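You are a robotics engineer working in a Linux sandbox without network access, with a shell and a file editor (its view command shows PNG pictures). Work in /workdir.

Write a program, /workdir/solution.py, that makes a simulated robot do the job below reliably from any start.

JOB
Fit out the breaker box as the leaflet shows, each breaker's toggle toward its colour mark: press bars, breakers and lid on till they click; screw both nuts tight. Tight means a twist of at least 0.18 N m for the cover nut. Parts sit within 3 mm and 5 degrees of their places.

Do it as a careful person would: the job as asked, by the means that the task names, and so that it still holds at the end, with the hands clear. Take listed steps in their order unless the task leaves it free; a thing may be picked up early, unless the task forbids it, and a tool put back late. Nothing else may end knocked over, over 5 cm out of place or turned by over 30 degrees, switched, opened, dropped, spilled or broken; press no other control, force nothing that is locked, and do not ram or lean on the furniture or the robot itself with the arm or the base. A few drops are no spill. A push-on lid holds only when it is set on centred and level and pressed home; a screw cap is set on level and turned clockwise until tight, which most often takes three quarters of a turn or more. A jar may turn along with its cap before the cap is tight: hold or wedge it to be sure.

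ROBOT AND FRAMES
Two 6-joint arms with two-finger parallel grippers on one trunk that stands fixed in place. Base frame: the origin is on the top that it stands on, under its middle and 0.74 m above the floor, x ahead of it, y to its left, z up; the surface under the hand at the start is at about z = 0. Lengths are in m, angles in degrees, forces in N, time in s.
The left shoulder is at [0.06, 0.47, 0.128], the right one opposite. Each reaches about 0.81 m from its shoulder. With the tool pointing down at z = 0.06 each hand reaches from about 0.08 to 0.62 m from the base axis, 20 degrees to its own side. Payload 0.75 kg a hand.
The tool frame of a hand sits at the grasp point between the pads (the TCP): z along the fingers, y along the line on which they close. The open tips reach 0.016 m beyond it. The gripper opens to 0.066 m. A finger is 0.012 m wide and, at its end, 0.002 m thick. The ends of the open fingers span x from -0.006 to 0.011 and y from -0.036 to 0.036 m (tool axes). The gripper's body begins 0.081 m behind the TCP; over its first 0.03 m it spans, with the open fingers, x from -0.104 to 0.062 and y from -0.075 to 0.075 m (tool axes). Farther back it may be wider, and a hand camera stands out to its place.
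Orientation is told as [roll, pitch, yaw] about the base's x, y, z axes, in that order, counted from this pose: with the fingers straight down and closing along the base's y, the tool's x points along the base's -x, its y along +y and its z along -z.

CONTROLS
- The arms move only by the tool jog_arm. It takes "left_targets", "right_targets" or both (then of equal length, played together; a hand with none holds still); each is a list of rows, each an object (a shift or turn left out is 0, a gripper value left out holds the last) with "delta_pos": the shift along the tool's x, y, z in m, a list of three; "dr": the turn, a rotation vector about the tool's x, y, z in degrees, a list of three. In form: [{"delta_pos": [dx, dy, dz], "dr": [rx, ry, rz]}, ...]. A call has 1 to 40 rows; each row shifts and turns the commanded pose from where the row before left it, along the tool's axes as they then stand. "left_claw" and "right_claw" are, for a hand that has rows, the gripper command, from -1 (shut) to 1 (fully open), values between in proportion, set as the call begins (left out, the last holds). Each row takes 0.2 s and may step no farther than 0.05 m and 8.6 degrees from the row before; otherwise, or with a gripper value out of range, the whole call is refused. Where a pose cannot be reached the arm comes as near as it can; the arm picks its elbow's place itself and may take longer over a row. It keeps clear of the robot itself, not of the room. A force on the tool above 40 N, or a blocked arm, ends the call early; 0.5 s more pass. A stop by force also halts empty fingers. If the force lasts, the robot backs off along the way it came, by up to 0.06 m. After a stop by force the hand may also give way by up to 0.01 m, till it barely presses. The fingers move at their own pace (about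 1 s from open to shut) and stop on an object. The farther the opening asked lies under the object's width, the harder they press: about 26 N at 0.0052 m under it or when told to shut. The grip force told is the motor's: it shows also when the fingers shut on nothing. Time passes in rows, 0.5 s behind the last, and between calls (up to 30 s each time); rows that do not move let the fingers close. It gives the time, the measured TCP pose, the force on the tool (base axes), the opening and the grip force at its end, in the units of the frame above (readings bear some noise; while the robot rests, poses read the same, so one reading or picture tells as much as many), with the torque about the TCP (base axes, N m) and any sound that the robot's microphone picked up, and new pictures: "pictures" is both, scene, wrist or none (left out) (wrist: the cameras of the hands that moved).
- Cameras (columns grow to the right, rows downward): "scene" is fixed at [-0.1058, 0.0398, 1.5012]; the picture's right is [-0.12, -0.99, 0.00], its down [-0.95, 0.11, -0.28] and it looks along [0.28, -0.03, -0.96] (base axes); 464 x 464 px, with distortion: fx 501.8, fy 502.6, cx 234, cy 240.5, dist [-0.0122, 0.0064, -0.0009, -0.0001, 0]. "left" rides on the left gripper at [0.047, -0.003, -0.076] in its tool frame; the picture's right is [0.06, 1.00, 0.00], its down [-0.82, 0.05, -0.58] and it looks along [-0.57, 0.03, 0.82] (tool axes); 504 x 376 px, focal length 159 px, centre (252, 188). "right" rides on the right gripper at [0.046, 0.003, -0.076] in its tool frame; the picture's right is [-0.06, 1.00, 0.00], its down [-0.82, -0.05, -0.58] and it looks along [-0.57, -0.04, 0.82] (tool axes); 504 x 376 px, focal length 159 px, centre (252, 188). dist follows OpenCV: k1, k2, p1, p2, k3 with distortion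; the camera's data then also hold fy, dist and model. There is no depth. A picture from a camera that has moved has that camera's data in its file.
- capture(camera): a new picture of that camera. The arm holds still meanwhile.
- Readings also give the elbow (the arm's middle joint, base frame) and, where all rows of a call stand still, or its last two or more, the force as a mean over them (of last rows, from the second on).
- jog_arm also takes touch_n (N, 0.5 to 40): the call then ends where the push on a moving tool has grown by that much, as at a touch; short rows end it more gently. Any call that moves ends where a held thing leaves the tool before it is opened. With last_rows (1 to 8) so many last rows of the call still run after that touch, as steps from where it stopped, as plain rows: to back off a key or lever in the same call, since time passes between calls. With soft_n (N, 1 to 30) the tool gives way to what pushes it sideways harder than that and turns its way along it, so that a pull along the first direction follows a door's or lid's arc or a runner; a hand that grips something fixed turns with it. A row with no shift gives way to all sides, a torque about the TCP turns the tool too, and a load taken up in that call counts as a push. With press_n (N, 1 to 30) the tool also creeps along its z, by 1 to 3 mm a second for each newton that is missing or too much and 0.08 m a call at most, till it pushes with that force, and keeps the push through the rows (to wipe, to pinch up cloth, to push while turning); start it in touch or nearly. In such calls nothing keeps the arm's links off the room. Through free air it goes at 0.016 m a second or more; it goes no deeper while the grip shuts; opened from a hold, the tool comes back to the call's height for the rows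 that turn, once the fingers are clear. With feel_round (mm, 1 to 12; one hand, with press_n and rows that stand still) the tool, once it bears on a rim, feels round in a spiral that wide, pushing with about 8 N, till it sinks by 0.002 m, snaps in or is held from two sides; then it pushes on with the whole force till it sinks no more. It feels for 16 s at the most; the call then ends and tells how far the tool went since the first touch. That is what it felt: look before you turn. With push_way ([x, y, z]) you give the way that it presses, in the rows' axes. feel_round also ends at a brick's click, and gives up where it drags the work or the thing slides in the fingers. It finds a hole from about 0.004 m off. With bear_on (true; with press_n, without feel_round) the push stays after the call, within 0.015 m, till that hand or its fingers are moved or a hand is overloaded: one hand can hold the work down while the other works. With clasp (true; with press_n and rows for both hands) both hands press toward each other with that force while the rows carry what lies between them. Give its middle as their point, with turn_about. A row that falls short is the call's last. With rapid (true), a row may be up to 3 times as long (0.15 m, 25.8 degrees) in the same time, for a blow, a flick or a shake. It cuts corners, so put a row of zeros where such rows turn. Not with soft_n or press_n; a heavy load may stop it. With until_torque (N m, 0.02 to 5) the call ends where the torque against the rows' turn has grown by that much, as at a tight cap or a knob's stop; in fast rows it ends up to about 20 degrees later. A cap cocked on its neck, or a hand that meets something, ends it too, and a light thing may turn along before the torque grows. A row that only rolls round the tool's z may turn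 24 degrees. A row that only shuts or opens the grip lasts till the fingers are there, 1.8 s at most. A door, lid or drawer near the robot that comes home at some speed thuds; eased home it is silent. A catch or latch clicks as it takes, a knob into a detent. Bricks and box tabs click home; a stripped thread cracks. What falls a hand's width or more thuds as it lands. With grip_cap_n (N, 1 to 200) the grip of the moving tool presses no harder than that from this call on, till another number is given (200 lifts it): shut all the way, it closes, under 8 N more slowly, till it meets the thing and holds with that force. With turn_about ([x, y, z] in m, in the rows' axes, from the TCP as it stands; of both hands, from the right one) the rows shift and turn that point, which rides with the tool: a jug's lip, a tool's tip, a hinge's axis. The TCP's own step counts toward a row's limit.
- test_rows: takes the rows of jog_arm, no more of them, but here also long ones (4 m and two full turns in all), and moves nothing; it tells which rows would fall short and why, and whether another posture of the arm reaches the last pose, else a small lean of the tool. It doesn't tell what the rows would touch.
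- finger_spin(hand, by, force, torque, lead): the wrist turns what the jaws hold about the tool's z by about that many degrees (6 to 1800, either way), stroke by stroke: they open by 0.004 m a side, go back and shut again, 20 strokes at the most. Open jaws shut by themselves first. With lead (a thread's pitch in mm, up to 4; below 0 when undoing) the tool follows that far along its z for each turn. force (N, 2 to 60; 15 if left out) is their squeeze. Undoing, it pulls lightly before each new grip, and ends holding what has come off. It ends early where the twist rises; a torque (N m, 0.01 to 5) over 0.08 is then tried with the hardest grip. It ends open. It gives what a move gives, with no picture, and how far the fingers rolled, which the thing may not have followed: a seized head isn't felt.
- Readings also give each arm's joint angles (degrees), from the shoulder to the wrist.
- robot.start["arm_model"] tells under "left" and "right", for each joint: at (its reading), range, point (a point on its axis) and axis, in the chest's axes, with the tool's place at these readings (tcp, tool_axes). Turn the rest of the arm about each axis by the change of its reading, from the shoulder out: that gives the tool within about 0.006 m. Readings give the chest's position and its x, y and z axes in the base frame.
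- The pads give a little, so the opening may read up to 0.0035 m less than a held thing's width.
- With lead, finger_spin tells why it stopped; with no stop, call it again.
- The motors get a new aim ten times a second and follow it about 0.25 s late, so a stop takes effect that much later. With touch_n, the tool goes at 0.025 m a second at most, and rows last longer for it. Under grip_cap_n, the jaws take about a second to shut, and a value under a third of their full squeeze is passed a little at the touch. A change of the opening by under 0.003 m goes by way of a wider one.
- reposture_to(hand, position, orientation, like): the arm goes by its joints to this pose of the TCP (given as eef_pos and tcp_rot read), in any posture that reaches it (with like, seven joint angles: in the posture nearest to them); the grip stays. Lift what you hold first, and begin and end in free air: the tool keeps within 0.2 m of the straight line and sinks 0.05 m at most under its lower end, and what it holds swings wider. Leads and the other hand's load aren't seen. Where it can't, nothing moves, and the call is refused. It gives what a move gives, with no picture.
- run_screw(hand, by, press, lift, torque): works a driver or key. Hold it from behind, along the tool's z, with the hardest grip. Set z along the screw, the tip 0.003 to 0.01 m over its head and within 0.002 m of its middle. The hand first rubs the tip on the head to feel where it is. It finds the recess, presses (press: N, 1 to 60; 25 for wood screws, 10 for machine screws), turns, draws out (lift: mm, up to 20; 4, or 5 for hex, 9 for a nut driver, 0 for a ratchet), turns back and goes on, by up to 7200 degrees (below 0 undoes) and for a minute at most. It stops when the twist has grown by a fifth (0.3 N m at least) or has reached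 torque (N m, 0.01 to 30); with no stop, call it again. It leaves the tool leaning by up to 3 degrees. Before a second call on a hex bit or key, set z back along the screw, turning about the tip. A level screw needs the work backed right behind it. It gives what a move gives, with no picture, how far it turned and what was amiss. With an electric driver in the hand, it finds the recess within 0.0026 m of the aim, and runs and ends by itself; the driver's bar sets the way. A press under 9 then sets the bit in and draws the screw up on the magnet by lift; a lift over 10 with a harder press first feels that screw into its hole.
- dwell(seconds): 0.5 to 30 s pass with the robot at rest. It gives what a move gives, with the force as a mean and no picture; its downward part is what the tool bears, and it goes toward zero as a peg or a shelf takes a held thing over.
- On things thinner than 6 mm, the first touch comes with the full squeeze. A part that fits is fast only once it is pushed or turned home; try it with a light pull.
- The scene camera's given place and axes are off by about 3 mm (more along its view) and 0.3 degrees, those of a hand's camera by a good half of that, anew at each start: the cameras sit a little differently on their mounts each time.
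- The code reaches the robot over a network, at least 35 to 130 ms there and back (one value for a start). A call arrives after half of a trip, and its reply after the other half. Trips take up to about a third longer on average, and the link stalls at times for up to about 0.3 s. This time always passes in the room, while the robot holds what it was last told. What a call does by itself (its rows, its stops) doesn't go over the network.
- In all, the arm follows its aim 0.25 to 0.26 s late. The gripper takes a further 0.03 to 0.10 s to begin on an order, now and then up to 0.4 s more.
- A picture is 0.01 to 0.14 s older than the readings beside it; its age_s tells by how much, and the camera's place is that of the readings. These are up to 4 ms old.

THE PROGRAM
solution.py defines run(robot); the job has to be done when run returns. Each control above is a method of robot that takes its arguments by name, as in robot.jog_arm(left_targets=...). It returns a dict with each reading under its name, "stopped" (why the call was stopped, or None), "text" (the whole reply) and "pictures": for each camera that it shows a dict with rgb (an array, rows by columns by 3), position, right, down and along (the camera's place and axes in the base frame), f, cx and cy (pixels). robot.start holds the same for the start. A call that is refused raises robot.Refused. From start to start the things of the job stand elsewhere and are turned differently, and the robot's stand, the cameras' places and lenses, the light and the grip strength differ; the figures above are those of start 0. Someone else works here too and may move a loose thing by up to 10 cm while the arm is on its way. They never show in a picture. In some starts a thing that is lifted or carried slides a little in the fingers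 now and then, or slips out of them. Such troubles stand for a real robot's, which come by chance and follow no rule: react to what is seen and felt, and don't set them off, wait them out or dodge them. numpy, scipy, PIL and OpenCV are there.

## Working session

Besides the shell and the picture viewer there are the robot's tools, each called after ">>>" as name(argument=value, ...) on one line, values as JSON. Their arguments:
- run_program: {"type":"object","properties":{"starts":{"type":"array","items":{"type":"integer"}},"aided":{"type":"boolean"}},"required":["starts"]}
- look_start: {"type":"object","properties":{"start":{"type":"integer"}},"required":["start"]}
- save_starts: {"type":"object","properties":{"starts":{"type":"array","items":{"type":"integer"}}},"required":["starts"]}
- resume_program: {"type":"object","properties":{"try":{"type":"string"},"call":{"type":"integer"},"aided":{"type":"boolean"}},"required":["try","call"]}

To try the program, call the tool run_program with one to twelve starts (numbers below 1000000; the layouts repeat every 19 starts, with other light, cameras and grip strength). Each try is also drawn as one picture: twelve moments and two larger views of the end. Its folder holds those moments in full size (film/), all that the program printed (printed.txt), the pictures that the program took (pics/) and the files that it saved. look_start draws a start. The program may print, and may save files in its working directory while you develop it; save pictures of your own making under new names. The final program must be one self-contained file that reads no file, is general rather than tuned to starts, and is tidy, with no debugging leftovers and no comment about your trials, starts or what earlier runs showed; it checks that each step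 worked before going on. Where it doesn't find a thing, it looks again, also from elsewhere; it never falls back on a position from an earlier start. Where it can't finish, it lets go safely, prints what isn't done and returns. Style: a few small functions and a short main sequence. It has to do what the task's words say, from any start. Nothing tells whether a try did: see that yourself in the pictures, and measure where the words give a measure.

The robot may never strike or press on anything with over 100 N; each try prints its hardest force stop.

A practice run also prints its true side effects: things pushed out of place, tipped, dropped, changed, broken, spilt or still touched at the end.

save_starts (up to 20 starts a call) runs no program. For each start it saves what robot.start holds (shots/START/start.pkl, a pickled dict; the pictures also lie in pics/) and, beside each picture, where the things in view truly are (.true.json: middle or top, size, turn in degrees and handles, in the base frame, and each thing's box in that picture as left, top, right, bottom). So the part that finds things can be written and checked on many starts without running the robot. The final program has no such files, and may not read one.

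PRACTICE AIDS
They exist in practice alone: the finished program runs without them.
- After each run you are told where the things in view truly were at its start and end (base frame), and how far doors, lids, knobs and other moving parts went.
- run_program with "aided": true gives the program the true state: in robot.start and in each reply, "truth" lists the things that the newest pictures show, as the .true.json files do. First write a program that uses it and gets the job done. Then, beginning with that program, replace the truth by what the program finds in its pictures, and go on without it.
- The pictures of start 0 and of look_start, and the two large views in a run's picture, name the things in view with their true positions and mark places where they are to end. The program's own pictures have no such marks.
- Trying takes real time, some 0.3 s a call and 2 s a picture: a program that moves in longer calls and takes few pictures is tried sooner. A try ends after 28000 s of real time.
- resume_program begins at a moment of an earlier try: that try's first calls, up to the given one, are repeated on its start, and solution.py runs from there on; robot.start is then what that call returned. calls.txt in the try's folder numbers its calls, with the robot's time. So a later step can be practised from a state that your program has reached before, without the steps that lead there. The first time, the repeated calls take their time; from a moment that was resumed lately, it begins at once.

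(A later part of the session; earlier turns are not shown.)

```bash
cd /workdir && ls -la . src && wc -l src/*.py
```

```text
.:
total 500
drwxr-xr-x  8 agent agent   4096 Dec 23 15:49 .
drwxr-xr-x 22 root  root    4096 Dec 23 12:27 ..
-rw-r--r--  1 agent agent   3354 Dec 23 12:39 ba0.py
-rw-r--r--  1 agent agent   2910 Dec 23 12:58 boxposes.pkl
-rw-r--r--  1 agent agent   1299 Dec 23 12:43 dev0.py
-rw-r--r--  1 agent agent   3577 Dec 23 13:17 dv.py
-rw-r--r--  1 agent agent    607 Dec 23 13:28 dv2.py
-rw-r--r--  1 agent agent   6526 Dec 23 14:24 exp.py
-rw-r--r--  1 agent agent   6451 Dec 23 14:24 exp2.py
-rw-r--r--  1 agent agent   4761 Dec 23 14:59 exp3.py
-rw-r--r--  1 agent agent   3165 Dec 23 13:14 models_dev.py
-rw-r--r--  1 agent agent    996 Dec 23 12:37 mont.py
-rw-r--r--  1 agent agent   2896 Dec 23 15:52 o1.txt
-rw-r--r--  1 agent agent   2914 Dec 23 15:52 o2.txt
drwxr-xr-x  2 agent agent   4096 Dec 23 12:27 pics
-rw-r--r--  1 agent agent 294912 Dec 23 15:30 play.npy
drwxr-xr-x 45 agent agent   4096 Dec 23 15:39 runs
drwxr-xr-x 21 agent agent   4096 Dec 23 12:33 shots
-rw-r--r--  1 agent agent   2153 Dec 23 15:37 solution.py
drwxr-xr-x  2 agent agent   4096 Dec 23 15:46 src
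drwxr-xr-x  3 agent agent   4096 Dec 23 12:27 start0
-rw-r--r--  1 agent agent    873 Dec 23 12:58 t1.py
-rw-r--r--  1 agent agent    847 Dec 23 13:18 t10.py
-rw-r--r--  1 agent agent    854 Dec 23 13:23 t11.py
-rw-r--r--  1 agent agent    474 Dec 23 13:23 t12.py
-rw-r--r--  1 agent agent    561 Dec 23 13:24 t13.py
-rw-r--r--  1 agent agent   1041 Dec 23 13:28 t14.py
-rw-r--r--  1 agent agent    914 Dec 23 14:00 t15.py
-rw-r--r--  1 agent agent    378 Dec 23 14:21 t16.py
-rw-r--r--  1 agent agent    431 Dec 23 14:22 t17.py
-rw-r--r--  1 agent agent   1531 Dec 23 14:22 t18.py
-rw-r--r--  1 agent agent    910 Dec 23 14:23 t19.py
-rw-r--r--  1 agent agent    653 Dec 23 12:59 t2.py
-rw-r--r--  1 agent agent   1192 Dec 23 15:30 t20.py
-rw-r--r--  1 agent agent    658 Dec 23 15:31 t21.py
-rw-r--r--  1 agent agent    358 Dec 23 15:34 t22.py
-rw-r--r--  1 agent agent    458 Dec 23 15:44 t23.py
-rw-r--r--  1 agent agent    177 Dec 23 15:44 t24.py
-rw-r--r--  1 agent agent    480 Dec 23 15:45 t25.py
-rw-r--r--  1 agent agent   1312 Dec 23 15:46 t26.py
-rw-r--r--  1 agent agent   2458 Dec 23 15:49 t27.py
-rw-r--r--  1 agent agent    921 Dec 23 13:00 t3.py
-rw-r--r--  1 agent agent   1325 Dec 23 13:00 t4.py
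-rw-r--r--  1 agent agent    579 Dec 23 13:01 t5.py
-rw-r--r--  1 agent agent    348 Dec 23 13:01 t6.py
-rw-r--r--  1 agent agent    640 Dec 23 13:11 t7.py
-rw-r--r--  1 agent agent   1163 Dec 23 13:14 t8.py
-rw-r--r--  1 agent agent    212 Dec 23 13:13 t9.py
-rw-r--r--  1 agent agent    945 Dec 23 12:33 tab.py
drwxr-xr-x  2 agent agent   4096 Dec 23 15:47 v

src:
total 56
drwxr-xr-x 2 agent agent  4096 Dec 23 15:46 .
drwxr-xr-x 8 agent agent  4096 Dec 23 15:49 ..
-rw-r--r-- 1 agent agent  3528 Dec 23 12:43 a_geom.py
-rw-r--r-- 1 agent agent  2943 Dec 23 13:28 b_solid.py
-rw-r--r-- 1 agent agent  4889 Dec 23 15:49 c2_search.py
-rw-r--r-- 1 agent agent 10674 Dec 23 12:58 c_vision.py
-rw-r--r-- 1 agent agent  3474 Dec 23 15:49 d_shapes.py
-rw-r--r-- 1 agent agent  9911 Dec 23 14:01 e_arm.py
-rw-r--r-- 1 agent agent  3422 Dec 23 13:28 f_plan.py
  109 src/a_geom.py
   61 src/b_solid.py
   83 src/c2_search.py
  200 src/c_vision.py
   69 src/d_shapes.py
  194 src/e_arm.py
   74 src/f_plan.py
  790 total
```

```bash
cd /workdir && cat src/a_geom.py src/b_solid.py src/c_vision.py
```

```text
import itertools

import cv2
import numpy as np
from scipy.spatial.transform import Rotation

MM = 0.001
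UP = np.array([0.0, 0.0, 1.0])


# ---------------------------------------------------------------- poses (4 x 4 matrices)

def turn(x=0.0, y=0.0, z=0.0):
    """Turn about the fixed x, y and z axes, in that order (degrees)."""
    return pose(Rotation.from_euler("xyz", [x, y, z], degrees=True).as_matrix())


def shift(x=0.0, y=0.0, z=0.0):
    return pose(np.eye(3), [x, y, z])


def pose(axes, origin=(0.0, 0.0, 0.0)):
    T = np.eye(4)
    T[:3, :3], T[:3, 3] = axes, origin
    return T


def inv(T):
    return pose(T[:3, :3].T, -T[:3, :3].T @ T[:3, 3])


def place(T, points):
    return np.asarray(points, float) @ T[:3, :3].T + T[:3, 3]


def nudged(T, step):
    """T shifted by step[:3] and turned about its own origin by step[3:] (outer axes, radians)."""
    return pose(Rotation.from_rotvec(step[3:]).as_matrix() @ T[:3, :3], T[:3, 3] + step[:3])


def step_between(A, B):
    """The step that nudges A into B."""
    return np.r_[B[:3, 3] - A[:3, 3], Rotation.from_matrix(B[:3, :3] @ A[:3, :3].T).as_rotvec()]


def apart(A, B):
    """Distance (m) and angle (degrees) between two poses."""
    step = step_between(A, B)
    return np.linalg.norm(step[:3]), np.degrees(np.linalg.norm(step[3:]))


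def heading(T):
    return np.degrees(np.arctan2(T[1, 0], T[0, 0]))


def raised(T, height):
    return shift(z=height) @ T


def unit(v):
    return v / np.maximum(np.linalg.norm(v, axis=-1, keepdims=True), 1e-12)


DOWN = turn(y=180)  # the tool with its fingers straight down, closing along y


# ---------------------------------------------------------------- arm kinematics

def spin(axis, angle):
    c, s = np.cos(angle), np.sin(angle)
    i, j = (axis + 1) % 3, (axis + 2) % 3
    T = np.eye(4)
    T[i, i], T[i, j], T[j, i], T[j, j] = c, -s, s, c
    return T


UPPER_ARM, FOREARM, HAND = (0.06, 0.3), 0.3, 0.1997
JOINT_AXES = (2, 1, 1, 0, 1, 0)
LINKS = (shift(), shift(), shift(UPPER_ARM[0], 0, UPPER_ARM[1]), shift(), shift(FOREARM), shift())
FLANGE = shift(HAND) @ turn(y=90)
JOINT_RANGE = np.radians([[-170, -100, -76, -170, -100, -170], [170, 67, 84, 170, 122, 170]])


def chain(shoulder, q):
    """The frames of the six joints and, last, of the tool."""
    T, frames = shift(*shoulder), []
    for link, axis, angle in zip(LINKS, JOINT_AXES, q):
        T = T @ link @ spin(axis, angle)
        frames.append(T)
    return frames + [T @ FLANGE]


def jacobian(shoulder, q):
    frames = chain(shoulder, q)
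    axes = np.array([T[:3, axis] for T, axis in zip(frames, JOINT_AXES)])
    levers = frames[-1][:3, 3] - np.array([T[:3, 3] for T in frames[:-1]])
    return np.c_[np.cross(axes, levers), axes].T


def joints_for(shoulder, T):
    """Joint angles for a tool pose; a pose out of reach gives the stretched arm."""
    wrist = T[:3, 3] - HAND * T[:3, 2] - shoulder
    out, upper = np.hypot(*wrist[:2]), np.hypot(*UPPER_ARM)
    span, offset = np.linalg.norm(wrist), np.arctan2(*UPPER_ARM)
    bend = np.arccos(np.clip((span ** 2 - upper ** 2 - FOREARM ** 2) / (2 * upper * FOREARM), -1, 1))
    lead = np.arctan2(FOREARM * np.sin(bend), upper + FOREARM * np.cos(bend))
    q = [np.arctan2(wrist[1], wrist[0]), np.arctan2(out, wrist[2]) - lead - offset, bend + offset - np.pi / 2]
    R = (spin(2, q[0]) @ spin(1, q[1] + q[2])).T[:3, :3] @ T[:3, :3] @ FLANGE[:3, :3].T
    return np.r_[q, np.arctan2(R[1, 0], -R[2, 0]), np.arccos(np.clip(R[0, 0], -1, 1)), np.arctan2(R[0, 1], R[0, 2])]


# ---------------------------------------------------------------- shapes

WHITE, GREY, DARK, BLACK = (215, 210, 205), (190, 185, 180), (85, 85, 85), (35, 33, 32)
BLUE, RED, YELLOW, GREEN = (60, 100, 160), (175, 50, 55), (225, 185, 55), (45, 115, 45)
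BRASS, ORANGE, STEEL = (175, 130, 55), (215, 105, 40), (185, 180, 150)
WOOD, MAT, LABEL = (190, 150, 100), (80, 110, 85), (232, 227, 222)
SIDE_LIGHT = 0.62


class Solid:
    """A convex upright prism, given in mm: its outline (anticlockwise), bottom, top and colours."""

    def __init__(self, outline, bottom, top, colour, sides=None, frame=np.eye(4)):
        outline, n = np.asarray(outline, float) * MM, len(outline)
        low, high = (np.c_[outline, np.full(n, z * MM)] for z in (bottom, top))
        normals = np.r_[[UP, -UP], unit(np.cross(np.roll(low, -1, 0) - low, UP))]
        edges = [np.stack([high, np.roll(high, -1, 0)], 1)]
        if top - bottom > 0.5:
            edges += [np.stack([low, np.roll(low, -1, 0)], 1), np.stack([low, high], 1)]
        self.corners, self.edges = place(frame, np.r_[low, high]), place(frame, np.concatenate(edges))
        self.normals = normals @ frame[:3, :3].T
        self.offsets = (self.normals * place(frame, np.r_[high[:1], low[:1], low])).sum(1)
        self.colours = np.array([colour] * 2 + [sides or colour] * n, float)


class Shape:
    def __init__(self, *solids):
        self.solids = solids
        self.edges = np.concatenate([s.edges for s in solids])
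        corners = np.concatenate([s.corners for s in solids])
        self.low, self.high = corners.min(0), corners.max(0)
        bulky = [s for s in solids if np.ptp(s.corners, axis=0).min() > MM]
        self.normals, self.offsets = (np.concatenate([getattr(s, k) for s in bulky]) for k in ("normals", "offsets"))
        self.firsts = np.cumsum([0] + [len(s.offsets) for s in bulky[:-1]])


def block(x, y, z, colour, sides=None, frame=np.eye(4)):
    """A cuboid; x, y and z are ranges in mm, a single number being a half width."""
    (x0, x1), (y0, y1), (z0, z1) = (sorted(r) if np.ndim(r) else (-r, r) for r in (x, y, z))
    return Solid([(x0, y0), (x1, y0), (x1, y1), (x0, y1)], z0, z1, colour, sides, frame)


def rod(x, y, radius, z, colour, sides=None):
    angles = np.arange(12) * np.pi / 6
    return Solid(np.c_[x + radius * np.cos(angles), y + radius * np.sin(angles)], *z, colour, sides)


def fence(x, y, half_x, half_y, wall, z, colour, inside=None):
    """Four walls round the point x, y, with the given outer half sizes."""
    walls = []
    for s in (-1, 1):
        walls += [block((x + s * half_x, x + s * (half_x - wall)), (y - half_y, y + half_y), z, colour),
                  block((x - half_x, x + half_x), (y + s * half_y, y + s * (half_y - wall)), z, colour)]
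        walls[-2].colours[4 + s], walls[-1].colours[3 - s] = (inside or colour,) * 2
    return walls


def around(middle, half):
    return middle - half, middle + half


# ---------------------------------------------------------------- pictures

class View:
    """One picture with its camera; self.pose maps the camera's axes into the base frame."""

    def __init__(self, picture):
        axes = np.array([picture[k] for k in ("right", "down", "along")], float).T
        self.pose = pose(Rotation.from_matrix(axes).as_matrix(), picture["position"])
        self.focal = np.array([picture["f"], picture.get("fy", picture["f"])], float)
        self.centre = np.array([picture["cx"], picture["cy"]]) - 0.5
        self.rgb = np.asarray(picture["rgb"], np.float32)
        if picture.get("dist") is not None:
            K = np.array([[self.focal[0], 0, self.centre[0]], [0, self.focal[1], self.centre[1]], [0, 0, 1]])
            self.rgb = cv2.undistort(self.rgb, K, np.asarray(picture["dist"], float))
        self.size = np.array(self.rgb.shape[1::-1])
        self.hidden = np.zeros(self.rgb.shape[:2], np.float32)

    def project(self, points):
        """Pixels and depths of points."""
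        local = place(inv(self.pose), points)
        return local[..., :2] / np.maximum(local[..., 2:], 1e-4) * self.focal + self.centre, local[..., 2]

    def rays(self, uv):
        flat = (uv - self.centre) / self.focal
        return np.concatenate([flat, np.ones_like(flat[..., :1])], -1) @ self.pose[:3, :3].T

    def at_height(self, uv, z):
        rays = self.rays(np.asarray(uv, float))
        return self.pose[:3, 3] + rays * (z - self.pose[2, 3]) / np.minimum(rays[..., 2:], -1e-3)

    def inside(self, uv, margin=0):
        return np.all((uv >= margin) & (uv <= self.size - 1 - margin), -1)


def sample(image, uv):
    uv = np.asarray(uv, np.float32)
    return cv2.remap(image, uv[..., 0], uv[..., 1], cv2.INTER_LINEAR, borderMode=cv2.BORDER_REPLICATE)


def cast(view, bodies, uv):
    """Colour, depth and index of the body that each pixel sees; bodies are (shape, pose) pairs."""
    flat = uv.reshape(-1, 2)
    rays, (u, v) = view.rays(flat), flat.T.copy()
    depth, owner = np.full(len(flat), 9.0), np.full(len(flat), -1)
    colour = np.tile(WOOD, (len(flat), 1)).astype(np.float32)
    for index, (shape, T) in enumerate(bodies):
        eye = place(inv(T), view.pose[:3, 3])
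        for solid in shape.solids:
            corners, far = view.project(place(T, solid.corners))
            if far.max() < 0.005:
                continue
            (u0, v0), (u1, v1) = (corners.min(0), corners.max(0)) if far.min() > 0.005 else ((-1e9,) * 2, (1e9,) * 2)
            near = np.flatnonzero((u >= u0) & (u <= u1) & (v >= v0) & (v <= v1))
            if not len(near):
                continue
            normals = solid.normals @ T[:3, :3].T
            slope = normals @ rays[near].T + 1e-12
            reach = (solid.offsets - solid.normals @ eye)[:, None] / slope
            entries = np.where(slope < 0, reach, -9.0)
            entry = entries.max(0)
            hit = (entry < np.where(slope > 0, reach, 9.0).min(0)) & (entry > 0) & (entry < depth[near])
            shaded = solid.colours * (SIDE_LIGHT + (1 - SIDE_LIGHT) * normals[:, 2:])
            depth[near[hit]], owner[near[hit]] = entry[hit], index
            colour[near[hit]] = shaded[entries[:, hit].argmax(0)]
    shape = uv.shape[:-1]
    return colour.reshape(*shape, 3), depth.reshape(shape), owner.reshape(shape)


# ---------------------------------------------------------------- matching a shape's edges with a picture

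STEP, HALF = 0.5, 7  # an edge's profile: its spacing in pixels, and its points on either side
CHANNELS = np.array([[0.5, 0.65, 0.35], [0.75, -0.75, 0.0], [0.3, 0.3, -0.6]], np.float32).T


def edge_points(view, bodies, spacing):
    """Points along the bodies' edges, evenly spread in the picture, with the edges' directions."""
    ends = np.concatenate([place(T, shape.edges) for shape, T in bodies])
    lengths = np.linalg.norm(ends[:, 1] - ends[:, 0], axis=1)
    counts = np.ceil(lengths / MM).astype(int)
    edge = np.repeat(np.arange(len(ends)), counts)
    share = (np.arange(len(edge)) - np.repeat(np.cumsum(counts) - counts, counts) + 0.5) / counts[edge]
    along = (ends[:, 1] - ends[:, 0])[edge]
    points = ends[edge, 0] + share[:, None] * along
    uv, depth = view.project(points)
    tangent = view.project(points + 0.01 * along / counts[edge, None])[0] - uv
    seen = view.inside(uv, 3) & (depth > 0.02)
    travelled = np.cumsum(100 * np.linalg.norm(tangent, axis=1) * seen) // spacing
    keep = np.flatnonzero(np.diff(travelled, prepend=0) > 0)
    return points[keep], unit(tangent[keep]) @ [[0, 1], [-1, 0]]


def edge_matches(view, bodies, others, reach, scale=1.0, spacing=3.0):
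    """For points on the visible edges: how well the picture agrees at each shift across the edge."""
    points, normal = edge_points(view, bodies, spacing * scale)
    if len(points):
        uv, depth = view.project(points)
        colour, seen, _ = cast(view, bodies + others, uv[:, None] + normal[:, None] * [[-0.3], [0.3]])
        keep = (seen.max(1) > depth - 0.7 * MM) & (np.abs(colour[:, 0] - colour[:, 1]).sum(1) > 30)
        keep &= sample(view.hidden, uv[None])[0] == 0
        points, normal = points[keep], normal[keep]
    if len(points) < 4:
        return None
    uv = view.project(points)[0]

    def across(count, step=STEP):
        return uv[:, None] + normal[:, None] * (np.arange(-count, count + 1) * step * scale)[:, None]

    drawn = cast(view, bodies + others, across(2 * HALF + 6, STEP / 2) + normal[:, None] * STEP * scale / 4)[0]
    drawn = cv2.GaussianBlur(drawn @ CHANNELS, (13, 1), 3.0)
    expected = (drawn[:, 7:-4:2] + drawn[:, 8:-3:2] - drawn[:, 3:-8:2] - drawn[:, 4:-7:2]) / 2
    image = view.rgb if scale == 1 else cv2.GaussianBlur(view.rgb, (0, 0), 0.7 * np.sqrt(scale ** 2 - 1))
    shifts = int(np.ceil(reach / (STEP * scale)))
    line, sideways = across(HALF + shifts + 1), (normal @ [[0, 1], [-1, 0]])[:, None] * scale
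    real = sum(sample(image, line + k * sideways) for k in (-1, 0, 1)) @ CHANNELS / 3
    real = real[:, 2:] - real[:, :-2]
    real[sample(view.hidden, line[:, 1:-1]) > 0] = 0
    window = np.hanning(2 * HALF + 3)[1:-1].astype(np.float32)
    slid = np.lib.stride_tricks.sliding_window_view(real, 2 * HALF + 1, axis=1)
    agreement = np.einsum("nsck,nkc->ns", slid, expected * window[:, None])
    energy = np.lib.stride_tricks.sliding_window_view((real ** 2).sum(2), 2 * HALF + 1, axis=1) @ window
    agreement /= np.sqrt((energy + EDGE_NOISE) * ((expected ** 2).sum(2) @ window + 1)[:, None])
    return points, normal / (STEP * scale), np.maximum(agreement, 0) ** 2


EDGE_NOISE = 500.0


def pixel_rates(view, points, normal, origin):
    """How far each point moves across its edge for a shift of its body and a turn about origin."""
    uv, depth = view.project(points)
    local = np.c_[normal * view.focal, -(normal * (uv - view.centre)).sum(1)] / depth[:, None]
    rates = local @ view.pose[:3, :3].T
    return np.c_[rates, np.cross(points - origin, rates)]


def read_curves(curves, shifts):
    """The curves' values at the shifts (trials by points), zero beyond their ends."""
    padded = np.pad(curves, ((0, 0), (1, 1)))
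    return padded[np.arange(len(curves)), np.clip(np.rint(shifts + padded.shape[1] // 2), 0, padded.shape[1] - 1).astype(int)]


def peaks_near(curves, shifts, width):
    """Each curve's best peak near its shift: place and height."""
    middle, rows = curves.shape[1] // 2, np.arange(len(curves))
    offsets = np.arange(1, curves.shape[1] - 1) - middle
    is_peak = (curves[:, 1:-1] >= curves[:, :-2]) & (curves[:, 1:-1] > curves[:, 2:])
    best = (curves[:, 1:-1] * is_peak * np.exp(-0.5 * ((offsets - shifts[:, None]) / width) ** 2)).argmax(1)
    left, top, right = (curves[rows, best + k] for k in range(3))
    return offsets[best] + 0.5 * (right - left) / np.maximum(2 * top - left - right, 1e-6), top * is_peak[rows, best]


def spread(shifts_mm, turns_deg):
    """The covariance of a pose with these standard errors (one number or three for each)."""
    return np.diag(np.r_[np.ones(3) * shifts_mm * MM, np.radians(np.ones(3) * turns_deg)] ** 2)


def best_step(curves, rates, prior, rng):
    """Search the likely pose steps for the one at which most edges agree with the picture."""
    weight, mean, cov = np.linalg.inv(prior), np.zeros(6), prior
    for width in (3.0, 2.0, 1.5, 1.0, 0.5):
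        steps = np.r_[[mean], mean + rng.standard_normal((700, 6)) @ np.linalg.cholesky(cov).T]
        smooth = cv2.GaussianBlur(curves, (13, 1), width)
        merit = read_curves(smooth, steps @ rates.T).mean(1) - 0.002 * ((steps @ weight) * steps).sum(1)
        best = steps[np.argsort(-merit)[:20]]
        mean, cov = best[:4].mean(0), np.cov(best.T) + 0.03 * cov
    return mean


class Fit:
    """The pose of a group of bodies in a picture, found from a guess with covariance prior.

    bodies are (shape, pose in the group's frame); others hide them or lie behind them.
    score is the mean agreement of the visible edges, from 0 to 1."""

    def __init__(self, view, bodies, guess, prior, others=(), passes=((8, 1.0), (3, 1.0), (2, 1.0))):
        self.pose, self.cov, self.score, self.count = guess, prior, 0.0, 0
        self.evidence = np.zeros((6, 6))
        rng, weight = np.random.default_rng(0), np.linalg.inv(prior)
        for reach, scale in passes:
            found = edge_matches(view, [(s, self.pose @ T) for s, T in bodies], list(others), reach, scale)
            if found is None:
                self.score, self.count = 0.0, 0
                return
            points, normal, curves = found
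            rates, gone = pixel_rates(view, points, normal, self.pose[:3, 3]), step_between(guess, self.pose)
            step = best_step(curves, rates, self.cov_to_search(prior, rates, reach / scale), rng) if reach > 3 else np.zeros(6)
            for width in (2.5, 1.8, 1.2, 1.0):
                peak, height = peaks_near(curves, rates @ step, width)
                trust = height ** 2 * np.exp(-0.5 * ((peak - rates @ step) / width) ** 2)
                self.evidence = (rates.T * trust) @ rates / (2.0 + 0.03 * trust.sum())
                pull = rates.T @ (trust * peak) / (2.0 + 0.03 * trust.sum())
                step = np.linalg.solve(self.evidence + weight, pull - weight @ gone)
            self.pose, self.cov = nudged(self.pose, step), np.linalg.inv(self.evidence + weight)
            self.score, self.count = read_curves(curves, (rates @ step)[None]).mean(), len(points)

    @staticmethod
    def cov_to_search(prior, rates, reach):
        return np.linalg.inv(np.linalg.inv(prior) + rates.T @ rates / len(rates) / (reach / STEP / 1.5) ** 2)
```

```bash
cd /workdir && cat src/c2_search.py src/d_shapes.py
```

```text
# ---------------------------------------------------------------- searching the table for a shape

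TABLE = np.array([[0.06, -0.76], [0.68, 0.76]])  # corners of the area that is searched


def clearness(view, points, hidden):
    """How well a picture shows these points: near, from above and not hidden."""
    uv, depth = view.project(points)
    way = view.pose[:3, 3] - points
    distance = np.linalg.norm(way, axis=-1)
    free = (1 - sample(hidden, uv)) * view.inside(uv, 2) * (depth > 0.02)
    return free * (way[..., 2] / distance) ** 6 * (view.focal[0] * MM / distance) ** 2


def silhouettes(view, bodies):
    """The pixels that the fingers or the bodies take up."""
    mask = np.zeros_like(view.hidden)
    for shape, T in bodies:
        for solid in shape.solids:
            uv, depth = view.project(place(T, solid.corners))
            if depth.max() > 0.02:
                cv2.fillConvexPoly(mask, cv2.convexHull(uv[depth > 0.005].clip(-9000, 9000).round().astype(np.int32)), 1)
    return np.maximum(view.hidden, cv2.dilate(mask, np.ones((3, 3))))


def slopes(image):
    """An image's colour slopes along both axes, scaled to about one at every clear edge."""
    smooth = cv2.GaussianBlur(image @ CHANNELS, (0, 0), 0.8)
    both = np.dstack([cv2.Sobel(smooth, -1, 1, 0), cv2.Sobel(smooth, -1, 0, 1)]) / 8
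    return both / np.sqrt(cv2.GaussianBlur((both ** 2).sum(2), (0, 0), 1) + 12)[..., None]


def layer(views, masks, cell, height):
    """The slopes of what lies at this height, pieced together from the pictures; rows run along x."""
    grid = np.stack(np.meshgrid(*(np.arange(*ends, cell) for ends in TABLE.T), [height], indexing="ij"), -1)[:, :, 0]
    total, weights = 0, 3e-3
    for view, mask in zip(views, masks):
        weight = cv2.erode(clearness(view, grid, mask), np.ones((3, 3))).astype(np.float32)[..., None]
        image = sample(cv2.GaussianBlur(view.rgb, (0, 0), 0.25 * cell / MM), view.project(grid)[0])
        total, weights = total + weight * slopes(image), weights + weight
    return total / weights


def portrait(shape, rest, half, cell):
    """The shape's colours from straight above, and the height of the top at or beside each cell."""
    size, eye = 2 * int(half / cell) + 1, 5.0
    view = View(dict(right=(0, 1, 0), down=(1, 0, 0), along=-UP, position=eye * UP, f=3 * eye / cell,
                     cx=1.5 * size, cy=1.5 * size, rgb=np.zeros((1, 1, 3))))
    colours, depth, owner = cast(view, [(shape, rest)], np.dstack(np.meshgrid(*[np.arange(3.0 * size)] * 2)))
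    colours[owner < 0] = np.mean([MAT, MAT, MAT, WOOD], 0)
    heights = cv2.dilate(np.where(owner < 0, 0, eye - depth), np.ones((11, 11)))[1::3, 1::3]
    return cv2.resize(colours, (size, size), interpolation=cv2.INTER_AREA), np.round(heights / 0.012) * 0.012


def likely_poses(views, known, shape, rest, yaws, count):
    """Where, apart from the known bodies, the shape best matches the pictures, lying as rest says."""
    radius = np.linalg.norm(place(rest, shape.edges)[..., :2], axis=-1).max()
    cell = np.clip(radius / 16, 2 * MM, 3 * MM) if radius < 0.1 else 5 * MM
    colours, heights = portrait(shape, rest, radius + 4 * cell, cell)
    edges, masks = np.linalg.norm(slopes(colours), axis=2), [silhouettes(view, known) for view in views]
    layers = {h: layer(views, masks, cell, h) for h in np.unique(heights) if edges[heights == h].sum() > 0.2 * edges.sum()}
    best, best_yaw, middle = -1, 0, [len(colours) // 2] * 2
    for yaw in np.arange(0, yaws, 130 * cell / radius):
        turning = cv2.getRotationMatrix2D(middle, yaw, 1)
        pattern = slopes(cv2.warpAffine(colours, turning, heights.shape, borderMode=cv2.BORDER_REPLICATE))
        level = cv2.warpAffine(heights, turning, heights.shape, flags=cv2.INTER_NEAREST)
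        match = sum(cv2.matchTemplate(image[..., k:k + 3], pattern[..., k:k + 3] * (level == h)[..., None], cv2.TM_CCORR)
                    for h, image in layers.items() for k in (0, 3)) / (pattern ** 2)[np.isin(level, list(layers))].sum()
        best, best_yaw = np.maximum(best, match), np.where(match > best, yaw, best_yaw)
    peaks = np.argwhere((best == cv2.dilate(best, np.ones((9, 9)))) & (best > 0.15))
    peaks = peaks[np.argsort(-best[tuple(peaks.T)])[:count]]
    return [shift(*TABLE[0] + cell * (peak + middle)) @ turn(z=best_yaw[tuple(peak)]) @ rest for peak in peaks]


def hue_error(view, shape, T, others):
    """How far the picture's hues on the body are from the body's own."""
    uv = view.project(place(T, shape.edges.reshape(-1, 3)))[0]
    uv = np.dstack(np.meshgrid(*np.linspace(uv.min(0), uv.max(0), 50).T))
    colours, _, owner = cast(view, [(shape, T)] + others, uv)
    own = (owner == 0) & view.inside(uv) & (sample(view.hidden, uv) == 0)
    return np.linalg.norm(unit(sample(view.rgb, uv)[own] + 20) - unit(colours[own] + 20), axis=1).mean() if own.any() else 1.0


# ---------------------------------------------------------------- the things, in mm (x ahead, y left, as fitted)

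PITCH, RAIL_SEAT, COVER_SEAT, STUD_Y = 18.2, 7.4, 13.5, 125.0
MARKS = (BLUE, RED, YELLOW, YELLOW, BLUE, RED, YELLOW)  # from the main block on
BOARD_TOP = 9 * MM


def box_shape():
    inner = (130, 128, 125)
    solids = [block(84, 144, (0, 4), GREY), *fence(0, 0, 85, 145, 3, (0, 13.5), WHITE, inner),
              block(17.7, 91, (4, 12), STEEL)]
    for slot, colour in enumerate((LABEL, LABEL) + MARKS):
        solids.append(block((-26, -50), around((4 - slot) * PITCH, 8), (4, 4.1), colour))
    for s in (-1, 1):
        solids += [rod(0, s * STUD_Y, 7, (4, 67.6), GREY), rod(0, s * STUD_Y, 2.5, (67.6, 86), GREY),
                   block(20, (s * 82.4, s * 90), (4, 29.2), DARK), *fence(-68, s * 50, 9, 31, 2.8, (4, 9), WHITE, inner),
                   block(around(-68, 6.2), around(s * 50, 28.2), (4, 4.1), DARK)]
    return Shape(*solids)


def breaker_shape(colour, poles=(0,)):
    wide = 8.75 + max(poles)
    solids = [block(45, wide, (4.7, 43.7), WHITE), block(22.4, wide, (43.7, 65.5), colour),
              block((17.9, 45), wide, (0, 4.7), WHITE), block((-17.9, -45), wide, (0, 4.7), WHITE),
              block((-16, -1), wide - 2, (65.5, 65.6), BLACK), block((-14.6, -8.3), wide - 3.35, (65.5, 73.3), BLACK)]
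    if len(poles) == 1:
        solids.append(block((8.5, 17.8), 7.8, (65.5, 65.6), LABEL))
    for y in poles:
        solids.append(block(around(40, 1.45), around(y, 4.7), (43.7, 43.8), BLACK))
        for x in (-34, 30):
            solids += [rod(x, y, 4, (43.7, 43.8), DARK), rod(x, y, 3, (43.7, 43.9), GREY)]
    return Shape(*solids)


def bar_shape(colour):
    screws = [rod(0, k * 10.4, 2.4, (23, 23.4), GREY) for k in range(-2, 3)]
    screws += [block(0.4, around(k * 10.4, 2.4), (23.4, 23.5), BLACK) for k in range(-2, 3)]
    return Shape(block(5.9, 28, (0, 15), colour), block(4, 26, (15, 23), BRASS), *screws)


def cover_shape():
    solids = [*fence(0, 0, 26.2, 86, 3.2, (54.6, 72.6), WHITE), *fence(0, 0, 85, 145, 3, (0, 54.6), WHITE)]
    for s in (-1, 1):
        solids += [block((s * 26.2, s * 85), 145, (54.6, 57.6), WHITE), block(26.2, (s * 86, s * 145), (54.6, 57.6), WHITE),
                   rod(0, s * STUD_Y, 3.3, (57.6, 57.7), DARK)]
        solids += [block(around(s * (51.1 + 6 * k), 1), 60, (57.6, 57.7), DARK) for k in range(4)]
    return Shape(*solids)


def lid_shape():
    frame = fence(0, 0, 29.3, 89, 2.9, (0, 7.2), (90, 90, 92))
    for wall in frame:
        wall.colours[2:] = BLACK
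    return Shape(*frame, block(5.8, 19.8, (9, 22.6), (105, 105, 107), BLACK))


BOX, COVER, LID = box_shape(), cover_shape(), lid_shape()
BOARD = Shape(block((-120, 240), 450, (-9, 0), MAT))
COMB = Shape(block(3, 81, (10.1, 25), ORANGE))
HOLDER = Shape(block(8.8, 75.3, (-2, 8.8), (125, 95, 65)))
NUT = Shape(rod(0, 0, 12.4, (0, 17.8), (55, 55, 55)), rod(0, 0, 5.3, (17.8, 17.9), (200, 150, 55)),
            rod(0, 0, 3.2, (17.8, 18), BLACK))
LEAFLET = Shape(block((0, 300), 210, (-2, 0), LABEL, frame=turn(y=-60)),
                Solid([(0, 0), (280, 0), (150, 257)], -209, 209, GREY, frame=turn(x=90)))
WALLS = Shape(block((465, 600), 800, (0, 900), GREY), *(block((-500, 600), (s * 668, s * 800), (0, 900), GREY) for s in (-1, 1)))
STAND = Shape(rod(0, 0, 45, (0, 40), GREY), rod(0, 0, 22, (0, 600), DARK))
ARM_BASE = Shape(rod(0, 0, 108, (0, 15), BLACK), rod(0, 0, 62, (0, 165), BLACK))
```

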